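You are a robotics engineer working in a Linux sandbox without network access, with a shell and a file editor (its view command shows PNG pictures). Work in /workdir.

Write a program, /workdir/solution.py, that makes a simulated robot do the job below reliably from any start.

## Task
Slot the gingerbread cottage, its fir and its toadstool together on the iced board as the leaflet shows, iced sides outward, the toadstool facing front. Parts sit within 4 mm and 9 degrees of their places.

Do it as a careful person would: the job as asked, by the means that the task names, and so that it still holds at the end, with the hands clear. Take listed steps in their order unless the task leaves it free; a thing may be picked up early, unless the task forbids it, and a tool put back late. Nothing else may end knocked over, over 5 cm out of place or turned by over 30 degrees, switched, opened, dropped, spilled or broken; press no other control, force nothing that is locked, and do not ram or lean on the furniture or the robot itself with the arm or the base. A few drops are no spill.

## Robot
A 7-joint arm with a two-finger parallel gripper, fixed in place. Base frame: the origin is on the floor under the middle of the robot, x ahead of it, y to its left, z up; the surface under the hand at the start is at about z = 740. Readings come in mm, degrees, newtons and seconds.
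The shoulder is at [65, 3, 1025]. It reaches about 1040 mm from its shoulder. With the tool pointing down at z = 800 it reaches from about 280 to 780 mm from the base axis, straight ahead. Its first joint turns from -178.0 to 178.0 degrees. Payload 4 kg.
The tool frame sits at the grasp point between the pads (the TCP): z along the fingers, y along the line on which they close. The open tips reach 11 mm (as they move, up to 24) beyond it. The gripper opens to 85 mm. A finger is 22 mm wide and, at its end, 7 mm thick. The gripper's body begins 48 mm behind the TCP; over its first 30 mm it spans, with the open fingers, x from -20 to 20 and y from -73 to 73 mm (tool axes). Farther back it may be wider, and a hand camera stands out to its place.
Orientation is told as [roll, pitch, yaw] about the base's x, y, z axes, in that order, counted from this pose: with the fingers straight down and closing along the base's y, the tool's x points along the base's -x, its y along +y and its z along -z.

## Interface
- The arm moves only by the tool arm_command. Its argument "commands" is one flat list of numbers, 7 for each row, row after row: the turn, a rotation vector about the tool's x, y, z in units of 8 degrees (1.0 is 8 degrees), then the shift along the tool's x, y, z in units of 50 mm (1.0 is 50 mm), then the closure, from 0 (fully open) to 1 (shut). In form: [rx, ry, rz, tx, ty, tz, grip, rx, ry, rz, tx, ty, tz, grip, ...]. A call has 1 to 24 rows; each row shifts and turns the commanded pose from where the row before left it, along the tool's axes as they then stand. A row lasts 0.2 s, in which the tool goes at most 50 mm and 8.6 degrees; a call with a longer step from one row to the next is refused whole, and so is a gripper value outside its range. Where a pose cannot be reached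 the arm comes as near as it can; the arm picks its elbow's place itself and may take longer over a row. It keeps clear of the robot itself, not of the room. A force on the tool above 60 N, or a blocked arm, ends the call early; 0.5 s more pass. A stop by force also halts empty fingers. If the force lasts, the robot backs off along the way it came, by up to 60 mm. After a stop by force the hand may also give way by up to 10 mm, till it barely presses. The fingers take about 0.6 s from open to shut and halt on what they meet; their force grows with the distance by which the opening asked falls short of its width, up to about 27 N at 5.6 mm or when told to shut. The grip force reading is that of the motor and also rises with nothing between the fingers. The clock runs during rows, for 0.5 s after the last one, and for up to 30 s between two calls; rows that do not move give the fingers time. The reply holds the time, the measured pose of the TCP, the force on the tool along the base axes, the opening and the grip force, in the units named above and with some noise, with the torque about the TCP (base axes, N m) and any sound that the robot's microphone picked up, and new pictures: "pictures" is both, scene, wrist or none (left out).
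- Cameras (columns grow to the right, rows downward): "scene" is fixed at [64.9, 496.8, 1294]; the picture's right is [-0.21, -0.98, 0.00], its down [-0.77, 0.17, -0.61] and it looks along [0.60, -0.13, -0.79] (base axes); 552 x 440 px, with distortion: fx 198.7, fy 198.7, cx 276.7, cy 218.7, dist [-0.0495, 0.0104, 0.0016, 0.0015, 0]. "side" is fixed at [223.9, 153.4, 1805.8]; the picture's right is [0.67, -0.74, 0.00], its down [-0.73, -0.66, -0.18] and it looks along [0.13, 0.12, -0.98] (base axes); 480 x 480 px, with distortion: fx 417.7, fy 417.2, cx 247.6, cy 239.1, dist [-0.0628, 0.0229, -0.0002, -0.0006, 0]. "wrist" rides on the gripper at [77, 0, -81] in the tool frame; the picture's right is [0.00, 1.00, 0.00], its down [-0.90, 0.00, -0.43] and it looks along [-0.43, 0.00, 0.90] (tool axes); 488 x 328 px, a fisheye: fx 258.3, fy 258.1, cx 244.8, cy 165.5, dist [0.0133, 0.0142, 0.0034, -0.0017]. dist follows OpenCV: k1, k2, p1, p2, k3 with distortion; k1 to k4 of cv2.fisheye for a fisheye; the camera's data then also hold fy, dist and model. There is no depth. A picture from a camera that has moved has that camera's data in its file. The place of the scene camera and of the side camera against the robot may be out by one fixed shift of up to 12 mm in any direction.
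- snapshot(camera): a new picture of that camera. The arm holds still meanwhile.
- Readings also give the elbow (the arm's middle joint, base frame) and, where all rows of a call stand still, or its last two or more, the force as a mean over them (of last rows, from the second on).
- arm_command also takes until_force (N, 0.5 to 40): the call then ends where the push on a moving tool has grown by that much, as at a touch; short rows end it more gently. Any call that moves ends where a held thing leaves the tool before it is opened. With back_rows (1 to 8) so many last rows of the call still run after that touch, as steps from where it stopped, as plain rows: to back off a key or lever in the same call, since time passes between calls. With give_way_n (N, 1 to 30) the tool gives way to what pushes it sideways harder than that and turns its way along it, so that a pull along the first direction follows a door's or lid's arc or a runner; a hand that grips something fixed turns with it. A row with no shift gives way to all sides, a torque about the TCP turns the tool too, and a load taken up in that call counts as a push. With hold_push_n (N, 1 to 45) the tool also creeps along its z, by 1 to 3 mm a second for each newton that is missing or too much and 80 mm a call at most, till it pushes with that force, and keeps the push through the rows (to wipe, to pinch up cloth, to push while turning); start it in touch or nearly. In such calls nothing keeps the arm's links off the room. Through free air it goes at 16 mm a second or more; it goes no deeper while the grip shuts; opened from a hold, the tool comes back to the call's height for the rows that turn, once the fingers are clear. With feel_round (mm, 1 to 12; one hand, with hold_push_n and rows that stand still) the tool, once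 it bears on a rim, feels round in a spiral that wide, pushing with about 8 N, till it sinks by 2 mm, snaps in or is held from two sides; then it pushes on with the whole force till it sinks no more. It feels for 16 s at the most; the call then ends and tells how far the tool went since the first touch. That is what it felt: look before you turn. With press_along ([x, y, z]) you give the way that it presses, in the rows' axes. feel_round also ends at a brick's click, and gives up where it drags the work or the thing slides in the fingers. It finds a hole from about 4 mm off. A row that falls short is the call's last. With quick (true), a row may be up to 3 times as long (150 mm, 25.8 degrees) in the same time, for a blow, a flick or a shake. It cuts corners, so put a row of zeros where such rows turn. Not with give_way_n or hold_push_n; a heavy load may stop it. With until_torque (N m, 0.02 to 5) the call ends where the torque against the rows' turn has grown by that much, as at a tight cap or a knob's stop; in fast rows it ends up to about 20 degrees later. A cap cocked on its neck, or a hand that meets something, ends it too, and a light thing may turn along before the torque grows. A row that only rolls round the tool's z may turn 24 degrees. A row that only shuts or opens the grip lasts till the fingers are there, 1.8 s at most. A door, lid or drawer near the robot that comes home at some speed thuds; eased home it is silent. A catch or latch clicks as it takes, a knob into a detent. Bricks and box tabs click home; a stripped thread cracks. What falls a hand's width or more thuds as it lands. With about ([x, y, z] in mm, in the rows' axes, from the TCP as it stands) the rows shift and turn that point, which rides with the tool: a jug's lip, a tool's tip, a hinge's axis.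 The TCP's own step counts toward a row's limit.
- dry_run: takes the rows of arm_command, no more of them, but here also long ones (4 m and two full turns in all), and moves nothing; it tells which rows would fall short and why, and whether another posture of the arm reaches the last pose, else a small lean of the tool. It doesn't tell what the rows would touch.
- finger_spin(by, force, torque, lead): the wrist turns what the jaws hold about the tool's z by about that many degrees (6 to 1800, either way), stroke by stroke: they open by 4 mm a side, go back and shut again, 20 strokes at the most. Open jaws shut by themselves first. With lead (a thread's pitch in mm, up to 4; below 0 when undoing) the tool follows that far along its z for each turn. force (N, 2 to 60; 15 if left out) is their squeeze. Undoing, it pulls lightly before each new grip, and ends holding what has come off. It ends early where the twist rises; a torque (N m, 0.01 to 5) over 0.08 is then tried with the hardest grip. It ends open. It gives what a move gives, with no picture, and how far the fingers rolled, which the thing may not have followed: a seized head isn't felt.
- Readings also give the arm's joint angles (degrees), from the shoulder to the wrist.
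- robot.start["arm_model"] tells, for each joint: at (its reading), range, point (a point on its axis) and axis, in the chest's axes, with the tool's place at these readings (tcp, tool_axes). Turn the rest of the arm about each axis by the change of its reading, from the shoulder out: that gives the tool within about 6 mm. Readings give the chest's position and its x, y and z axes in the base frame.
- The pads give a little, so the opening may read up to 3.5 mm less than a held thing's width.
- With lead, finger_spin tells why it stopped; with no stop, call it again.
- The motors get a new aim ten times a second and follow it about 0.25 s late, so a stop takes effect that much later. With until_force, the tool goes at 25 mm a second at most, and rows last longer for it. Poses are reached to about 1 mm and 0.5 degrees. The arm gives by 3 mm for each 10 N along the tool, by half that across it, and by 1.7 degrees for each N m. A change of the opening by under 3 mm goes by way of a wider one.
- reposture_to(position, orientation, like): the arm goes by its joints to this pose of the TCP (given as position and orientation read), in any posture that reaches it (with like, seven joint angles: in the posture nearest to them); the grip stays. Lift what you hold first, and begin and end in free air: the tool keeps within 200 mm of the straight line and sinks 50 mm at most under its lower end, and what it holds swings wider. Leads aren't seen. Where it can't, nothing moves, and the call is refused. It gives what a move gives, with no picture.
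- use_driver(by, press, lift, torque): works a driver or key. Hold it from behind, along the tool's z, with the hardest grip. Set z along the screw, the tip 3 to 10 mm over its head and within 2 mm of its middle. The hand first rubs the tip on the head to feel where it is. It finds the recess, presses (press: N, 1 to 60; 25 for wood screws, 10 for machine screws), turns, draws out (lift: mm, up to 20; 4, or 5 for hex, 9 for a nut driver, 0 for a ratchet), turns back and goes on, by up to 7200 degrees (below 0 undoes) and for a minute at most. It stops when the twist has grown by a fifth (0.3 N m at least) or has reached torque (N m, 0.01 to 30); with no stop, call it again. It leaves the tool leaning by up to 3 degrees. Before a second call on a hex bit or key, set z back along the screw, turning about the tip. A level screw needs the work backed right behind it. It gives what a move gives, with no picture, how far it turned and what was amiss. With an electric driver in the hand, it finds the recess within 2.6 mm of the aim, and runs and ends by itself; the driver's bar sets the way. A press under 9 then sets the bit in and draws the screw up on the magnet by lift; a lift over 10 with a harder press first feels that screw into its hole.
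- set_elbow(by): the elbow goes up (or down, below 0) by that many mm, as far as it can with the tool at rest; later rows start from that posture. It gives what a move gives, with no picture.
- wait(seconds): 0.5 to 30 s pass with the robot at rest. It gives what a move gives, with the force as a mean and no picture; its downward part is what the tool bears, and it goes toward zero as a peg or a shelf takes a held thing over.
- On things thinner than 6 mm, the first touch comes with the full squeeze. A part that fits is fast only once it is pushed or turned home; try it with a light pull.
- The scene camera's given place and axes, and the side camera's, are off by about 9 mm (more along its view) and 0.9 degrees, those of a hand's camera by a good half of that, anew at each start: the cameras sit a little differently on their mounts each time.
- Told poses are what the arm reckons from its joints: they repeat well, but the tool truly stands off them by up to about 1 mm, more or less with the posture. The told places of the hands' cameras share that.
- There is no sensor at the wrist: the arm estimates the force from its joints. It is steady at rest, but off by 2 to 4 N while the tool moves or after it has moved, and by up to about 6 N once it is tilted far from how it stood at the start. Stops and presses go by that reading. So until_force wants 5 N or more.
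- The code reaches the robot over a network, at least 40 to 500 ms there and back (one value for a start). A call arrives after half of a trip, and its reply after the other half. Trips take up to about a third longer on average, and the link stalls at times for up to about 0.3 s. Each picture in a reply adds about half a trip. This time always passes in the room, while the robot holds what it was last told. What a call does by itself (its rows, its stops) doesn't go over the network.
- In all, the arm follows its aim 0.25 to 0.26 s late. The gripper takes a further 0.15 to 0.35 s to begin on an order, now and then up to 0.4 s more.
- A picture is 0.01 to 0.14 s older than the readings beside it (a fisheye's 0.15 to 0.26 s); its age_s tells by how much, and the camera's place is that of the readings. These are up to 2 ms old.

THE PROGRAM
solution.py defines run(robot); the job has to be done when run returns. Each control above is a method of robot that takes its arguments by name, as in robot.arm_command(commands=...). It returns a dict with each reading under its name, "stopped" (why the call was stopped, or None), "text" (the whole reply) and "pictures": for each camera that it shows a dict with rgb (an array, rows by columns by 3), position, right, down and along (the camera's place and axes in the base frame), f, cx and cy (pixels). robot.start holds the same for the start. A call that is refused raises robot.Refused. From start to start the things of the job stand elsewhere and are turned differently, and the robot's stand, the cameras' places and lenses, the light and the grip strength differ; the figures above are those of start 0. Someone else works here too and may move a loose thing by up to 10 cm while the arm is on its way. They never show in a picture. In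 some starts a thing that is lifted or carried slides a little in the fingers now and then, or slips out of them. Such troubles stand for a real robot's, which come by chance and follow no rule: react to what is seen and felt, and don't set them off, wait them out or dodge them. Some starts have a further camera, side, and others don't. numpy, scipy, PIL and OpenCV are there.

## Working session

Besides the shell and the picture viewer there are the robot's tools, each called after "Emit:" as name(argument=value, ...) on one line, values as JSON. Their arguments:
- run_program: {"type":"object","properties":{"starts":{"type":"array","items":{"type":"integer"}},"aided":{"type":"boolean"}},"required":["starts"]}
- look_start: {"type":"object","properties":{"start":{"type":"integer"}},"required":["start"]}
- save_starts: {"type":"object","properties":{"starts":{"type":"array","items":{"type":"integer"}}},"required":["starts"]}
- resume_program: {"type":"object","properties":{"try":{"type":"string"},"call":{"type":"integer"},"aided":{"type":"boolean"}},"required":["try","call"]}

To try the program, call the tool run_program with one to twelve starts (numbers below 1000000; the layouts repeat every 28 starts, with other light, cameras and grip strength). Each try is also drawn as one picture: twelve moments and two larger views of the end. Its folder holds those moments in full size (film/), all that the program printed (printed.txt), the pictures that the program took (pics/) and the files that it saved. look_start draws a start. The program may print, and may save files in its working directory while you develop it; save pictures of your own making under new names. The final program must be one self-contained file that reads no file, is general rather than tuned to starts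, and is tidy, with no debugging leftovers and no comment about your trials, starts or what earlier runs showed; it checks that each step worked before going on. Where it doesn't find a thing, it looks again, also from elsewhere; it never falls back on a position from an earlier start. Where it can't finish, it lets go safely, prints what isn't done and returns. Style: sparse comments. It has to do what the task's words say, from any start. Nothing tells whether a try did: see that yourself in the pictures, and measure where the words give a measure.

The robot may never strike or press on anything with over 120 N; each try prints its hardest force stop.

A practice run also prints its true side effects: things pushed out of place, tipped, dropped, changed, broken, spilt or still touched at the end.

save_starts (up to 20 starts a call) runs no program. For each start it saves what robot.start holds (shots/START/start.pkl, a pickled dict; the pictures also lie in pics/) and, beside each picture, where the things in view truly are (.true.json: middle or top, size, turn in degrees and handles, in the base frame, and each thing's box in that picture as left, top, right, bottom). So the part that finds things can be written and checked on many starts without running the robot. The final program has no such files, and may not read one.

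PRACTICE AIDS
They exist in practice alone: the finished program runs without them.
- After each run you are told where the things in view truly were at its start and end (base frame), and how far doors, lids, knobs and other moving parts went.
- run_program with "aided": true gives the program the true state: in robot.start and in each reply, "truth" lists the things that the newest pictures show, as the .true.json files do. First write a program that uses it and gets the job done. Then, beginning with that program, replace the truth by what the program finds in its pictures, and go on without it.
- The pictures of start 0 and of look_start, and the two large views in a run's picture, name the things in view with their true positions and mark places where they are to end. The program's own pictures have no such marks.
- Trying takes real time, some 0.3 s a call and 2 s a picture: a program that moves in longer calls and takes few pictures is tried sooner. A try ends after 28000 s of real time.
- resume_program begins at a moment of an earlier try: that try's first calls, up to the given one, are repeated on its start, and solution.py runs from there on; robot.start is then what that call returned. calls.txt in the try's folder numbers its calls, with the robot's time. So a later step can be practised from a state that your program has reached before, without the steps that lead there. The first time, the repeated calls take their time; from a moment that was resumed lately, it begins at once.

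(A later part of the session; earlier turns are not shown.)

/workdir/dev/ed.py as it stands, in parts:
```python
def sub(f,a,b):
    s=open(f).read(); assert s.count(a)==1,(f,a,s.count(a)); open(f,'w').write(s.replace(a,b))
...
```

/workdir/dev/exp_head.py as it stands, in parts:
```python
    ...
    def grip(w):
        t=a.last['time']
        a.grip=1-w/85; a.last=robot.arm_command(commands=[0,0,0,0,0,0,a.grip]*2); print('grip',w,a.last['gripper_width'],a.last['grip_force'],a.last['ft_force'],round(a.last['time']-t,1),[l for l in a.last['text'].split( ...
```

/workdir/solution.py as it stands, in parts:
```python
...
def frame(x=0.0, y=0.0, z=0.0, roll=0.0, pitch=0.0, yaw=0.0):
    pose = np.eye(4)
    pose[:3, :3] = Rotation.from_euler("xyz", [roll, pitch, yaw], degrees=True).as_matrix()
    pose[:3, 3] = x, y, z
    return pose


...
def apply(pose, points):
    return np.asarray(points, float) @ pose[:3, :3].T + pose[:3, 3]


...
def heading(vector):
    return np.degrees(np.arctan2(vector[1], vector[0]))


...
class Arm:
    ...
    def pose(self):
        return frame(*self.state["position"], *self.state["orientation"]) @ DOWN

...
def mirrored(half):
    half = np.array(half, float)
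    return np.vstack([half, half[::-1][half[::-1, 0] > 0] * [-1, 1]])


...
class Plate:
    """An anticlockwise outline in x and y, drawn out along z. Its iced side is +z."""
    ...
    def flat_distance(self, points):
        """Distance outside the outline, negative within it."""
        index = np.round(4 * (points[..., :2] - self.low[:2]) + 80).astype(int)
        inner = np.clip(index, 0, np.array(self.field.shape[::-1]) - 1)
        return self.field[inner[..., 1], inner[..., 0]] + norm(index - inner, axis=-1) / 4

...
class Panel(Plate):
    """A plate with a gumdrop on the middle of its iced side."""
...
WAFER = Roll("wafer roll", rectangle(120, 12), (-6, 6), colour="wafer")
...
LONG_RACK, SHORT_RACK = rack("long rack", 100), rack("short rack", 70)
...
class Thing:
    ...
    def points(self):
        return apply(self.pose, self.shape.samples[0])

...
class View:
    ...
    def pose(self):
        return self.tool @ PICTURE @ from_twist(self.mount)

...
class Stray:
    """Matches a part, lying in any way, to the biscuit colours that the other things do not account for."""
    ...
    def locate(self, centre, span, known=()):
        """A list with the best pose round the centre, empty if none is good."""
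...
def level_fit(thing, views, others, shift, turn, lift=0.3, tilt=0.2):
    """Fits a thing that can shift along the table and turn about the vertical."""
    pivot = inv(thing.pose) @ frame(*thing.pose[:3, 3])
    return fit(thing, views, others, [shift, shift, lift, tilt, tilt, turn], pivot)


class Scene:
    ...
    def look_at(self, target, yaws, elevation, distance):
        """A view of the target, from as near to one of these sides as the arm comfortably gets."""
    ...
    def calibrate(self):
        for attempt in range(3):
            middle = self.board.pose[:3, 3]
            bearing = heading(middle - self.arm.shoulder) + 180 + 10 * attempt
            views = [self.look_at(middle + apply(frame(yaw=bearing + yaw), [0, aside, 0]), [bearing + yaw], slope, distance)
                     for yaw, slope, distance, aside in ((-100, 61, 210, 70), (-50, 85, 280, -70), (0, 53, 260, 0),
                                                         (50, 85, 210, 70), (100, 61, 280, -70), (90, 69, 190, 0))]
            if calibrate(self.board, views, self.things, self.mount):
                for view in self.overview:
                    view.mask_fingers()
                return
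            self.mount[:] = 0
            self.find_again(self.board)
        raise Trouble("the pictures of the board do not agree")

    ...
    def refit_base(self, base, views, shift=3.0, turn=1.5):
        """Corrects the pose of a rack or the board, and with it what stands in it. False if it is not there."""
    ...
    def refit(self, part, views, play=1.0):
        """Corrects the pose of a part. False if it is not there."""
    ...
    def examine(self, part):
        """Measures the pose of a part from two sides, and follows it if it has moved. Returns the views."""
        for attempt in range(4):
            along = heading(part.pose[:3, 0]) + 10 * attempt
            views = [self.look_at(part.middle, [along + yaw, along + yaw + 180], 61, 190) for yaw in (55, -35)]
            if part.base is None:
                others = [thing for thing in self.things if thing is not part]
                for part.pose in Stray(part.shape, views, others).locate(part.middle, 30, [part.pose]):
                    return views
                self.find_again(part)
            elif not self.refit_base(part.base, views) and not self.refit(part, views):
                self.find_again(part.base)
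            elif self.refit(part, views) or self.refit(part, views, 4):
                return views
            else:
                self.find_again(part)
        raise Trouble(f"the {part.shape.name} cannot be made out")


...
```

```bash
cd /workdir && cat src/p7*.py; cat dev/wrap.py
```

```text
# ---------------------------------------------------------------- building

# Places in the board's frame: the slots for the fir and the toadstool lie toward +x, the front is -y.
COTTAGE = frame(x=-45)
PLACES = {
    WALL: [COTTAGE @ frame(yaw=yaw) @ frame(y=-40, z=-10) @ UPRIGHT for yaw in (-90, 90)],
    GABLE: [COTTAGE @ frame(yaw=yaw) @ frame(y=-40) @ UPRIGHT for yaw in (0, 180)],
    ROOF: [COTTAGE @ frame(yaw=yaw) @ frame(33.2, 0, 75.7, pitch=40) for yaw in (0, 180)],
    WAFER: [COTTAGE @ frame(z=107, yaw=90)],
    SHORT_FIR: [frame(85, 35, -10) @ UPRIGHT],
    POINTED_FIR: [frame(85, 35, 0, yaw=90) @ UPRIGHT],
    TOADSTOOL: [frame(85, -50, -10) @ UPRIGHT],
}
# How far above its place a part meets the slot that takes it.
ENTRY = {WALL: 10, GABLE: 30, ROOF: 8, WAFER: 3, SHORT_FIR: 10, POINTED_FIR: 33, TOADSTOOL: 10}
# Heights on a standing part at which the pads may take it, best first.
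PINCH = {WALL: (59,), GABLE: (77, 84), SHORT_FIR: (49, 59), POINTED_FIR: (78,), TOADSTOOL: (42,)}
# From a part's place to a plain spot on the board beside it.
ASIDE = {WALL: frame(0, 10, -25), GABLE: frame(0, 0, 32), ROOF: frame(), WAFER: frame(0, -105, -101),
         SHORT_FIR: frame(0, 10, 25), POINTED_FIR: frame(-48, 0, 22), TOADSTOOL: frame(0, 10, -25)}
WIDTH = {ROOF: 16.0, WAFER: 12.0}
# How far the hand strays from the robot on its way down.
SWING = 0.4


def half_turns(shape):
    """The turns that leave a part looking the same."""
    turn = frame(yaw=180) if shape in (ROOF, WAFER) else frame(pitch=180) if shape.colour == "fir" else None
    return [np.eye(4)] + ([] if turn is None else [turn])


def grips(shape):
    """Ways to hold a part: a cost, and the tool's pose in the part's frame."""
    for yaw, tilt in itertools.product(range(0, 360, 30 if shape is ROOF else 180), range(-40, 41, 10)):
        sine, cosine, aside = abs(np.sin(np.radians(tilt))), np.cos(np.radians(tilt)), 0
        if shape is ROOF:
            aside = np.clip(tilt / 3.5, -6, 6)
            spots = [(abs(tilt) / 10 + 2 * (yaw % 180 > 0), frame(*Panel.GUMDROP), (6.2 - (11 - abs(aside)) * sine) / cosine)]
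        elif shape is WAFER:
            spots = [(abs(x) / 10 + abs(tilt) + 3 * abs(roll), frame(x, roll=roll), 4.3 - 11 * sine - abs(roll) / 4)
                     for x in range(-30, 31, 15) for roll in (-6, 0, 6) if abs(tilt) <= 20]
        else:
            spots = [(rank, frame(y=y) @ inv(UPRIGHT), 11 - 11 * sine * (shape is POINTED_FIR))
                     for rank, y in enumerate(PINCH[shape]) if abs(tilt) <= 30]
        for cost, spot, bite in spots:
            yield (cost + (tilt / 15) ** 2, spot @ frame(yaw=yaw) @ DOWN @ frame(pitch=tilt)
                   @ frame(aside, 0, bite - fingertip(WIDTH.get(shape, 7))))


class Builder:
    def __init__(self, robot):
        self.arm = Arm(robot)
        self.scene = Scene(self.arm)
        self.placed = []
        self.origin = self.goal = None
        self.references = []
        self.pad_offset = 0.0

    def effort(self, tool, opening, things, rise):
        strain = max(self.arm.strain(pose) for pose in (tool, raised(tool, rise)))
        gap = self.scene.clearance(tool, opening, things)
        return strain + (angle(tool[:3, 2], -UP) / 20) ** 2 + max(0, 8 - gap) / 2 + 15 * max(0, 1 - gap)

    def plan(self, part, goal):
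        """The cost of the easiest grip, that grip, and how the part is turned for it.

        A part in a far slot has to lean toward the robot to be within reach.
        """
        shape, others = part.shape, [t for t in self.scene.things if t is not part]
        opening = WIDTH.get(shape, 7) + 13
        leans = (0, -2, 2, -4, 4, -5, 5, -6, 6, -7, 7, -7.5, 7.5) if shape in PINCH else (0,)
        best = np.inf, None, None
        for cost, grip in sorted(grips(shape), key=lambda option: option[0]):
            for lean, turn in itertools.product(leans, half_turns(shape)):
                total = cost + 3 * abs(lean)
                if total < best[0]:
                    total += self.effort(part.pose @ frame(roll=lean) @ grip, opening, others, 8)
                if total < best[0]:
                    total += self.effort(goal @ turn @ grip, opening, others, ENTRY[shape] + 12)
                if total < best[0]:
                    best = total, turn @ grip, frame(roll=lean) @ turn
        return best

    def squeeze(self, part, pose, grip):
        """Takes hold of the part at this pose. The fingers shut in one stroke and lightly, or it would break."""
        arm, scene = self.arm, self.scene
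        width, opening = WIDTH.get(part.shape, 7.0), arm.opening
        offset = to_twist(inv(pose) @ arm.pose @ inv(grip))
        for more in (0, 0, 0.05, 0.05, 0.1, 0.1, 0.15, 0.2):
            arm.set_opening(width - (2.2 if part.shape is ROOF else 0.6) - more)
            force = arm.state["grip_force"]
            arm.move(arm.aim)
            print('      squeeze', arm.opening, arm.width, force, arm.state['grip_force'])  # DEV
            if force + arm.state["grip_force"] > 3.3 and abs(arm.width - width) < 1.6:
                break
            arm.set_opening(opening)
        else:
            raise Trouble(f"the fingers got no hold of the {part.shape.name}")
        unguided = [1, 1, 0, 0, 0, 1] if part.shape in PINCH else [1, 0, 1, 0, 1, part.shape is ROOF]
        scene.held, scene.grip, part.base = part, from_twist(offset * unguided) @ grip, None
        self.references = [scene.look()]

    def pick(self, part, goal):
        """Takes the part up with a grip that suits the goal."""
        arm, scene = self.arm, self.scene
        views = scene.examine(part)
        cost, grip, turn = self.plan(part, goal)
        print('   plan', round(cost, 1), 'pick', self.arm.polar(part.pose @ turn @ grip).round(), 'put', self.arm.polar(goal @ grip).round())  # DEV
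        if cost > 300:
            raise Trouble(f"the fingers cannot get at the {part.shape.name}")
        above = frame(z=-45 if part.shape in PINCH else -30)
        arm.opening = WIDTH.get(part.shape, 7.0) + 13 + 1.5 * part.shape.high[1] * abs(turn[2, 1])
        scene.go(part.pose @ turn @ grip @ above)
        view = scene.look()
        if not (scene.refit(part, [view], 0.25) and scene.refit(part, views + [view], 0.4)):
            raise Trouble(f"the {part.shape.name} has moved")
        pose = part.pose @ turn
        tool = pose @ grip
        self.origin, self.goal = Thing(part.shape, pose, part.base), goal
        arm.settle(arm.within_reach(tool @ above), apply(inv(grip), part.shape.samples[0]), 0.6)
        if not arm.move(tool @ frame(z=-20), tool, tool, step=10, until_force=8):
            raise Trouble(f"the {part.shape.name} is out of reach")
        self.squeeze(part, pose, grip @ frame(y=-self.pad_offset))
        out = pose[:3, 1] if part.shape in PINCH else UP
        arm.move(frame(*14 * out) @ tool, step=4)
        arm.move(arm.within_reach(frame(*60 * out) @ tool), step=20)

    def has_slid(self, view, share):
        """Whether less than this share of the edges across a standing part lie as they did in the earlier looks."""
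        part, things, stayed = self.scene.held, self.scene.things, [0.0]
        if part.shape not in PINCH:
            return False
        now = Edges(part, view, things, 6)
        for reference in self.references:
            earlier = copy.copy(view)
            earlier.rgb = reference.rgb
            offsets, weights = Edges(part, earlier, things, 6).peaks(np.zeros(len(now.local)), 1.5)
            again, found = now.peaks(offsets, 1.0)
            weights = weights ** 2 * (abs(now.local[:, 2]) < 3) * (abs(offsets) < 2.5)
            stayed.append(weights @ ((abs(again - offsets) < 1.5) & (found > 0.15)) / (weights.sum() + 1e-6))
        self.references.append(view)
        print('      stayed', np.array(stayed[1:]), 'SLID' * int(max(stayed) < share))  # DEV
        return max(stayed) < share

    def gauge(self, view, along=0.3):
        """Measures how the held part sits in the fingers. A wall also shows where the middle between the pads is."""
        scene, part = self.scene, self.scene.held
        pads = scene.grip @ frame(z=14)
        spreads = ([[along, 0.4 * (part.shape is WALL), 0.2, 0, 0.1, 0]] if part.shape in PINCH
                   else [[4, 0.5, 1.5, 3, 5, 5], [8, 1, 6, 8, 18, 18]])
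        for spread in spreads:
            trial = Thing(part.shape, part.pose)
            match = fit(trial, [view], [t for t in scene.things if t is not part], spread, pads)
            print('      gauge', round(match, 2), to_twist(inv(part.pose @ pads) @ trial.pose @ pads), self.arm.width, self.arm.state['grip_force'])  # DEV
            if match > SURE:
                scene.grip, part.pose = inv(trial.pose) @ view.tool, trial.pose
                if part.shape is WALL:
                    self.pad_offset = inv(scene.grip)[1, 3]
                return

    def regrip(self, spot):
        """Stands the held part on the board, lets it settle between the loosened fingers and takes it anew."""
        arm, scene = self.arm, self.scene
        print('   REGRIP')  # DEV
        start, tool = arm.aim, raised(spot, 0.5) @ scene.grip
        arm.move(raised(tool, 20), step=20)
        arm.move(tool, tool, step=3)
        arm.set_opening(14)
        part, scene.held = scene.held, None
        part.pose = spot
        self.squeeze(part, spot, scene.grip)
        self.gauge(self.references[0], 10)
        arm.move(start, step=15)

    def hover(self, place):
        """Brings the held part near its place and measures it and the board. Returns the view."""
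        scene, shape = self.scene, self.scene.held.shape
        for _ in range(8):
            goal = scene.board.pose @ place
            beside = goal @ ASIDE[shape]
            scene.go(raised(beside, ENTRY[shape] + 45 + goal[2, 3] - beside[2, 3]) @ scene.grip)
            view = scene.look()
            if not (scene.refit_base(scene.board, [view]) or any(scene.refit(t, [view], 0.2) for t in self.placed[-1:])):
                scene.find_again(scene.board)
            elif self.has_slid(view, 0.4):
                self.regrip(scene.board.pose @ place @ ASIDE[shape])
            else:
                self.gauge(view)
                return view
        raise Trouble(f"the {shape.name} cannot be lined up with the board")

    def slot_in(self, seat, entry):
        """Eases a standing part down; False if it meets something, which bends the arm or shifts it in the light grip."""
        arm = self.arm
        free_force = arm.state["ft_force"][2]
        for height, step, limit in ((entry - 2.5, 1.3, 1.2), (entry - 6, 1.8, 1.9), (0.7, 3, 1.9)):
            pose = raised(seat, height)
            arm.move(pose, pose, pose, step=step)
            resistance = arm.pose[2, 3] - pose[2, 3] + 0.35 * (arm.state["ft_force"][2] - free_force)
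            print('      resistance %.1f' % resistance, to_twist(inv(pose @ frame(z=60)) @ arm.pose @ frame(z=60))[:3])  # DEV
            if resistance > limit or (height < entry - 4 and self.has_slid(self.scene.look(), 0.5)):
                return False
        return True

    def put(self, place):
        """Sets the held part into its place on the board and lets go."""
        arm, scene, part = self.arm, self.scene, self.scene.held
        entry, standing = ENTRY[part.shape], part.shape in PINCH
        foot = part.shape.samples[0][part.shape.samples[0][:, 1] < 1]
        for along, across in ((0, 0), (0, 0), (0, 0.4), (0, -0.4), (0, 0.8), (0, -0.8), (0.8, 0), (-0.8, 0)):
            view = self.hover(place)
            seat = scene.board.pose @ place @ scene.grip
            arm.move(arm.within_reach(raised(seat, entry + 45)), *[raised(seat, entry + 6)] * 3, step=12)
            self.references = [scene.look()]
            scene.refit_base(scene.board, [view, *self.references], 1.5, 0.7)
            nudge = frame(along, 0, across) if standing else frame(x=-0.8 * (part.shape is ROOF))
            inward = frame(*unit((arm.shoulder - seat[:3, 3])[:2]) * SWING)
            seat = inward @ scene.board.pose @ place @ nudge @ scene.grip
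            arm.settle(raised(seat, entry + 1.3), apply(inv(scene.grip), foot), 0.18 if standing else 0.5)
            if self.slot_in(seat, entry) if standing else arm.move(*[raised(seat, 0.5)] * 3, step=2):
                self.let_go()
                part.pose, part.base = scene.board.pose @ place, scene.board
                return
            print('   BLOCKED')  # DEV
            self.references = []
            arm.move(raised(seat, entry + 6), arm.within_reach(raised(seat, entry + 45)), step=12)
        raise Trouble(f"the {part.shape.name} does not go into its place")

    def set_down(self, pose, base=None):
        """Sets the held part down on the table or back into its rack."""
        arm, scene, part = self.arm, self.scene, self.scene.held
        tool = pose @ scene.grip
        scene.go(raised(tool, 50))
        arm.settle(arm.within_reach(raised(tool, 14)), apply(inv(scene.grip), part.shape.samples[0]), 0.4)
        arm.move(raised(tool, 0.5), raised(tool, 0.5), step=2)
        self.let_go()
        part.base = base

    def let_go(self):
        arm, scene = self.arm, self.scene
        part, scene.held = scene.held, None
        part.pose = arm.pose @ inv(scene.grip)
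        arm.set_opening(WIDTH.get(part.shape, 7) + 11)
        self.withdraw()

    def withdraw(self):
        self.arm.move(self.arm.within_reach(self.arm.aim @ frame(z=-50)), step=15)
        self.arm.opening = 85.0

    def recover(self):
        """Gets the hand empty and clear after something went wrong."""
        arm, scene, part = self.arm, self.scene, self.scene.held
        if part and arm.state["grip_force"] > 0.8:
            arm.move(arm.within_reach(raised(arm.aim, 40)), step=12)
            self.set_down(self.origin.pose, self.origin.base)
        elif part:
            self.let_go()
            scene.find_again(part, [self.origin.pose, self.goal])
        else:
            self.withdraw()

    def persist(self, step, *arguments):
        """Repeats a step till it works."""
        for _ in range(8):
            try:
                return step(*arguments)
            except Trouble as trouble:
                print('   TROUBLE', trouble)  # DEV
                reason = trouble
            for _ in range(3):
                with contextlib.suppress(Trouble):
                    self.recover()
                    break
        raise reason

    def move_aside(self, part):
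        """Takes a part that lies on the board to a free spot on the table."""
        scene = self.scene
        print('==', 'aside', 'call', _R.n)  # DEV
        goal = min((raised(spot, TABLE + part.shape.high[2]) for spot in scene.free_spots(part.shape)),
                   key=lambda goal: self.plan(part, goal)[0] + norm(goal[:3, 3] - part.middle) / 100)
        self.pick(part, goal)
        self.set_down(goal)
        scene.examine(part)

    def misfit(self, part, place):
        """How far a part is from a place, as a share of what is allowed."""
        goal = self.scene.board.pose @ place
        shift = norm(part.middle - apply(goal, part.shape.middle))
        if part.shape is WAFER:
            turn = min(angle(part.pose[:3, 0], side * goal[:3, 0]) for side in (-1, 1))
        else:
            turn = min(norm(to_twist(inv(goal @ half) @ part.pose)[3:]) for half in half_turns(part.shape))
        print('   RESULT', part.shape.name, np.array([shift, turn]), to_twist(inv(goal) @ part.pose))  # DEV
        return max(shift / 4, turn / 9)

    def fit_part(self, part, place):
        print('==', part.shape.name, 'call', _R.n)  # DEV
        self.pick(part, self.scene.board.pose @ place)
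        self.put(place)
        self.scene.examine(part)
        if self.misfit(part, place) > 0.9:
            raise Trouble(f"the {part.shape.name} does not sit in its place")
        self.placed.append(part)

    def inspect(self, jobs):
        """Looks the whole work over and takes the parts that have left their places off the list of those done."""
        scene = self.scene
        print('==', 'inspect', 'call', _R.n)  # DEV
        views = scene.look_round(scene.board.middle + 50 * UP, 280, 61)
        if not scene.refit_base(scene.board, views):
            scene.find_again(scene.board)
        for part, place in jobs:
            if not scene.refit(part, views, 0.5) or self.misfit(part, place) > 0.75:
                part.pose = scene.board.pose @ place
                scene.examine(part)
                if self.misfit(part, place) > 0.9 and part in self.placed:
                    self.placed.remove(part)

    def build(self):
        scene, jobs = self.scene, []
        scene.survey()
        for part in scene.things:
            if part.shape in WIDTH and BOARD.flat_distance(apply(inv(scene.board.pose), part.points)).min() < -3:
                self.persist(self.move_aside, part)
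        for shape, places in PLACES.items():
            parts = sorted((t for t in scene.things if t.shape is shape), key=lambda t: norm(t.middle[:2]))
            order = min(itertools.permutations(places), key=lambda order: sum(
                self.plan(part, scene.board.pose @ place)[0] for part, place in zip(parts, order)))
            for part, place in zip(parts, order):
                self.persist(self.fit_part, part, place)
                jobs.append((part, place))
        self.persist(self.inspect, jobs)
        for part, place in jobs:
            if part not in self.placed and part.shape in (ROOF, WAFER, POINTED_FIR, TOADSTOOL):
                self.persist(self.fit_part, part, place)

    def stand_back(self):
        """Leaves the hand empty and well above the work."""
        if self.scene.held:
            self.recover()
        self.arm.move(self.arm.within_reach(raised(self.arm.aim, max(0, TABLE + 300 - self.arm.aim[2, 3]))))


def run(robot):
    builder = Builder(robot)
    for step in (builder.build, builder.stand_back):
        try:
            step()
        except (Trouble, robot.Refused) as trouble:
            print(f"Stopped: {trouble}")
    if builder.arm.heard_crash:
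        print("Something was heard to break.")
    missing = [shape.name for shape, places in PLACES.items()
               for _ in places[sum(part.shape is shape for part in builder.placed):]]
    print(f"Not in place: {', '.join(missing)}." if missing else "All parts are in place.")


# ---- development wrapper
import sys as _sys, json as _json, time as _time, traceback as _tb
class _Robot:
    def __init__(s, r):
        s._r = r; s.start = r.start; s.Refused = r.Refused; s.n = 0; s.npic = 0; s.truth = {}; s.pics = []; s.last = r.start
        s.f = open('calls.log', 'w')
    def __getattr__(s, name):
        def call(**kw):
            s.n += 1
            r = getattr(s._r, name)(**kw)
            if 'position' in r: s.last = r
            extra = [l for l in r['text'].split('\n') if l.split(':')[0] not in ('time','position','orientation','ft_force','moment','gripper_width','grip_force','joint angles','elbow','chest position','chest axes','taken','mean force','every row is in reach','stops so far') and 'joints allow' not in l]
            if extra or r['stopped'] : print('   !! call', s.n, name, extra, r['stopped'])
            print(s.n, name, len(kw.get('commands', [])) // 7, *[r.get(k) for k in ('time','position','orientation','ft_force','gripper_width','grip_force','joint angles') if k in r], extra or '', file=s.f, flush=True)
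            if 'wrist' in r.get('pictures', {}):
                s.pics.append(dict(call=s.n, width=s.last['gripper_width'], position=s.last['position'], orientation=s.last['orientation'], truth=r.get('truth')))
            return r
        return call
_LOOKS = []
def _dev_look(scene):
    _LOOKS.append(dict(mount=scene.mount.tolist(), things=[(t.shape.name, t.pose.tolist(), t is scene.held) for t in scene.things]))
    print('      [pic %d call %d]' % (len(_LOOKS) - 1, _R.n))
_run = run
def run(robot):
    global _R
    out = _sys.stdout; _sys.stdout = open('out.txt', 'w', buffering=1)
    np.set_printoptions(suppress=True, precision=2, linewidth=200)
    _R = _Robot(robot); t = _time.process_time()
    try: _run(_R)
    except Exception: print(_tb.format_exc()); print('EXC', file=out)
    print('cpu', round(_time.process_time() - t), 'pics', len(_R.pics))
    _json.dump(_LOOKS, open('looks.json', 'w'))
    _json.dump(_R.pics, open('pics.json', 'w')); _sys.stdout = out
```

```bash
cd /workdir && cat > final.sh <<'EOF'
#!/bin/bash
cd /workdir; cat src/p*.py | grep -v '# DEV$' | python -c "import sys; sys.stdout.write(sys.stdin.read().rstrip() + '\n')" > solution.py
python -m pyflakes solution.py; python -c "import ast;ast.parse(open('/workdir/solution.py').read())"
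EOF
chmod +x final.sh && ./final.sh; wc -l solution.py; awk 'length > 120 {print FILENAME": "FNR": "length": "$0}' solution.py; grep -n "print\|_R\b\|_dev\|open(" solution.py; cat dev/ed.py; python -m pycodestyle --max-line-length=120 solution.py 2>&1 | head
```

```text
1379 solution.py
solution.py: 280: 123:         gaps = np.stack([self.flat_distance(points), abs(points[..., 2] - self.middle[2]) - self.high[2] + self.middle[2]])
solution.py: 334: 122: POINTED_FIR = Plate("pointed fir", mirrored([(4.4, 36), (4.4, 0), (13, 0), (13, 12.2), (34, 12.2), (16, 37), (27.5, 36.5),
solution.py: 389: 123:               [(14, y + 2, z - 38), (14, y + 15, z - 34), (15, y + 31, z - 45), (15, y + 33, z - 56), (14, y + 2, z - 56)],
solution.py: 865: 137:                     match = level_fit(first, near, others, 14 if shape is LONG_RACK else 8, 5, *((7, 8) if shape is WAFER else (1, 0.5)))
solution.py: 905: 124:             views = [self.look_at(middle + apply(frame(yaw=bearing + yaw), [0, aside, 0]), [bearing + yaw], slope, distance)
solution.py: 1073: 126:             spots = [(abs(tilt) / 10 + 2 * (yaw % 180 > 0), frame(*Panel.GUMDROP), (6.2 - (11 - abs(aside)) * sine) / cosine)]
solution.py: 1213: 121:             if not (scene.refit_base(scene.board, [view]) or any(scene.refit(t, [view], 0.2) for t in self.placed[-1:])):
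solution.py: 1223: 122:         """Eases a standing part down; False if it meets something, which bends the arm or shifts it in the light grip."""
1374:            print(f"Stopped: {trouble}")
1376:        print("Something was heard to break.")
1379:    print(f"Not in place: {', '.join(missing)}." if missing else "All parts are in place.")
def sub(f,a,b):
    s=open(f).read(); assert s.count(a)==1,(f,a,s.count(a)); open(f,'w').write(s.replace(a,b))
def between(f,a,b,new):
    s=open(f).read(); i=s.index(a); j=s.index(b,i) if b else len(s); open(f,'w').write(s[:i]+new+s[j:])
G,A,S,V,F,C,T=['/workdir/src/'+n+'.py' for n in 'p1_geom p2_arm p3_shapes p4_view p5_find p6_scene p7_task'.split()]
python3.13: No module named pycodestyle
python3.13: No module named pyflakes
```

```bash
cd /workdir && PYTHONPATH=dev python - <<'EOF'
from ed import *
sub(S, '''        gaps = np.stack([self.flat_distance(points), abs(points[..., 2] - self.middle[2]) - self.high[2] + self.middle[2]])
''', '''        depth = np.maximum(points[..., 2] - self.high[2], self.low[2] - points[..., 2])
        gaps = np.stack([self.flat_distance(points), depth])
''')
sub(S, '''POINTED_FIR = Plate("pointed fir", mirrored([(4.4, 36), (4.4, 0), (13, 0), (13, 12.2), (34, 12.2), (16, 37), (27.5, 36.5),
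                                             (10.6, 59.3), (20.4, 58.6), (2, 90)]), (-3.9, 3.9), colour="fir")
''', '''POINTED_FIR = Plate("pointed fir", mirrored([(4.4, 36), (4.4, 0), (13, 0), (13, 12.2), (34, 12.2), (16, 37),
                                             (27.5, 36.5), (10.6, 59.3), (20.4, 58.6), (2, 90)]),
                    (-3.9, 3.9), colour="fir")
''')
sub(V, '''              [(14, y + 2, z - 38), (14, y + 15, z - 34), (15, y + 31, z - 45), (15, y + 33, z - 56), (14, y + 2, z - 56)],
''', '''              [(14, y + 2, z - 38), (14, y + 15, z - 34), (15, y + 31, z - 45), (15, y + 33, z - 56),
               (14, y + 2, z - 56)],
''')
sub(C, '''                    match = level_fit(first, near, others, 14 if shape is LONG_RACK else 8, 5, *((7, 8) if shape is WAFER else (1, 0.5)))
''', '''                    play = {LONG_RACK: (14, 5, 1, 0.5), WAFER: (8, 5, 7, 8)}.get(shape, (8, 5, 1, 0.5))
                    match = level_fit(first, near, others, *play)
''')
sub(C, '''        for attempt in range(3):
            middle = self.board.pose[:3, 3]
            bearing = heading(middle - self.arm.shoulder) + 180 + 10 * attempt
            views = [self.look_at(middle + apply(frame(yaw=bearing + yaw), [0, aside, 0]), [bearing + yaw], slope, distance)
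                     for yaw, slope, distance, aside in ((-100, 61, 210, 70), (-50, 85, 280, -70), (0, 53, 260, 0),
                                                         (50, 85, 210, 70), (100, 61, 280, -70), (90, 69, 190, 0))]
''', '''        stations = ((-100, 61, 210, 70), (-50, 85, 280, -70), (0, 53, 260, 0),
                    (50, 85, 210, 70), (100, 61, 280, -70), (90, 69, 190, 0))
        for attempt in range(3):
            middle = self.board.pose[:3, 3]
            side = heading(middle - self.arm.shoulder) + 180 + 10 * attempt
            views = [self.look_at(middle + apply(frame(yaw=side + yaw), [0, aside, 0]), [side + yaw], slope, distance)
                     for yaw, slope, distance, aside in stations]
''')
sub(C, '''                for part.pose in Stray(part.shape, views, others).locate(part.middle, 30, [part.pose]):
                    return views
''', '''                poses = Stray(part.shape, views, others).locate(part.middle, 30, [part.pose])
                if poses:
                    part.pose = poses[0]
                    return views
''')
sub(T, '''            spots = [(abs(tilt) / 10 + 2 * (yaw % 180 > 0), frame(*Panel.GUMDROP), (6.2 - (11 - abs(aside)) * sine) / cosine)]
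''', '''            depth = (6.2 - (11 - abs(aside)) * sine) / cosine
            spots = [(abs(tilt) / 10 + 2 * (yaw % 180 > 0), frame(*Panel.GUMDROP), depth)]
''')
sub(T, '''            if not (scene.refit_base(scene.board, [view]) or any(scene.refit(t, [view], 0.2) for t in self.placed[-1:])):
''', '''            if not (scene.refit_base(scene.board, [view])
                    or any(scene.refit(part, [view], 0.2) for part in self.placed[-1:])):
''')
sub(T, '''        """Eases a standing part down; False if it meets something, which bends the arm or shifts it in the light grip."""
''', '''        """Eases a standing part down. False if it meets something, which bends the arm or shifts it in the grip."""
''')
EOF
sed -i 's/python -m pyflakes solution.py; //' final.sh; ./final.sh; awk 'length > 120' solution.py
cat > dev/lint.py <<'EOF'
import ast, builtins, re, symtable, collections
src = open('/workdir/solution.py').read(); tree = ast.parse(src)
top = symtable.symtable(src, 's', 'exec')
defined = {s.get_name() for s in top.get_symbols() if s.is_assigned() or s.is_imported() or s.is_namespace()}
def walk(t):
    for s in t.get_symbols():
        if s.is_global() and s.is_referenced() and s.get_name() not in defined and not hasattr(builtins, s.get_name()):
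            print('undefined', t.get_name(), s.get_name())
    for c in t.get_children(): walk(c)
walk(top)
for f in ast.walk(tree):
    if isinstance(f, ast.FunctionDef):
        st = {n.id for n in ast.walk(f) if isinstance(n, ast.Name) and isinstance(n.ctx, ast.Store)} | {a.arg for a in f.args.args}
        ld = {n.id for n in ast.walk(f) if isinstance(n, ast.Name) and isinstance(n.ctx, ast.Load)}
        if st - ld - {'_', 'self'}: print('unused in', f.name, st - ld - {'_', 'self'})
loads = collections.Counter([n.id for n in ast.walk(tree) if isinstance(n, ast.Name) and isinstance(n.ctx, ast.Load)] + [n.attr for n in ast.walk(tree) if isinstance(n, ast.Attribute) and isinstance(n.ctx, ast.Load)])
for name in defined | {f.name for f in ast.walk(tree) if isinstance(f, ast.FunctionDef)} | {n.attr for n in ast.walk(tree) if isinstance(n, ast.Attribute) and isinstance(n.ctx, ast.Store)}:
    if not loads[name] and not name.startswith('__'): print('never used', name)
EOF
python dev/lint.py; wc -l solution.py; grep -n "#" solution.py
```

```text
never used run
1388 solution.py
22:# ---------------------------------------------------------------- poses
71:# ---------------------------------------------------------------- arm
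221:# ---------------------------------------------------------------- shapes
375:# ---------------------------------------------------------------- pictures
443:# ---------------------------------------------------------------- fitting edges
465:        # Blur shifts an edge toward its dark side unless the light is counted linearly.
583:# ---------------------------------------------------------------- finding by colour
585:# Logarithms of red over green and of green over blue, counted from the table's.
645:        # Tall things hide the ground beside them from some of the views.
742:# ---------------------------------------------------------------- the scene
999:            # The bare ridge has much the same edges, so there the colour decides.
1043:# ---------------------------------------------------------------- building
1045:# Places in the board's frame: the slots for the fir and the toadstool lie toward +x, the front is -y.
1056:# How far above its place a part meets the slot that takes it.
1058:# Heights on a standing part at which the pads may take it, best first.
1060:# From a part's place to a plain spot on the board beside it.
1064:# How far the hand strays from the robot on its way down.
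```

```bash
cd /workdir && ./final.sh && python dev/lint.py && wc -l solution.py && grep -c "DEV" solution.py; awk 'length > 120' solution.py; md5sum solution.py; ls runs | tail -3; OMP_NUM_THREADS=1 python -c "import solution; print('imports ok')"; rm -rf __pycache__
```

```text
never used run
1388 solution.py
0
8575af8d0f082329e3f0bf9e08c26b85  solution.py
032_start123
032_start124
032_start125
imports ok
```

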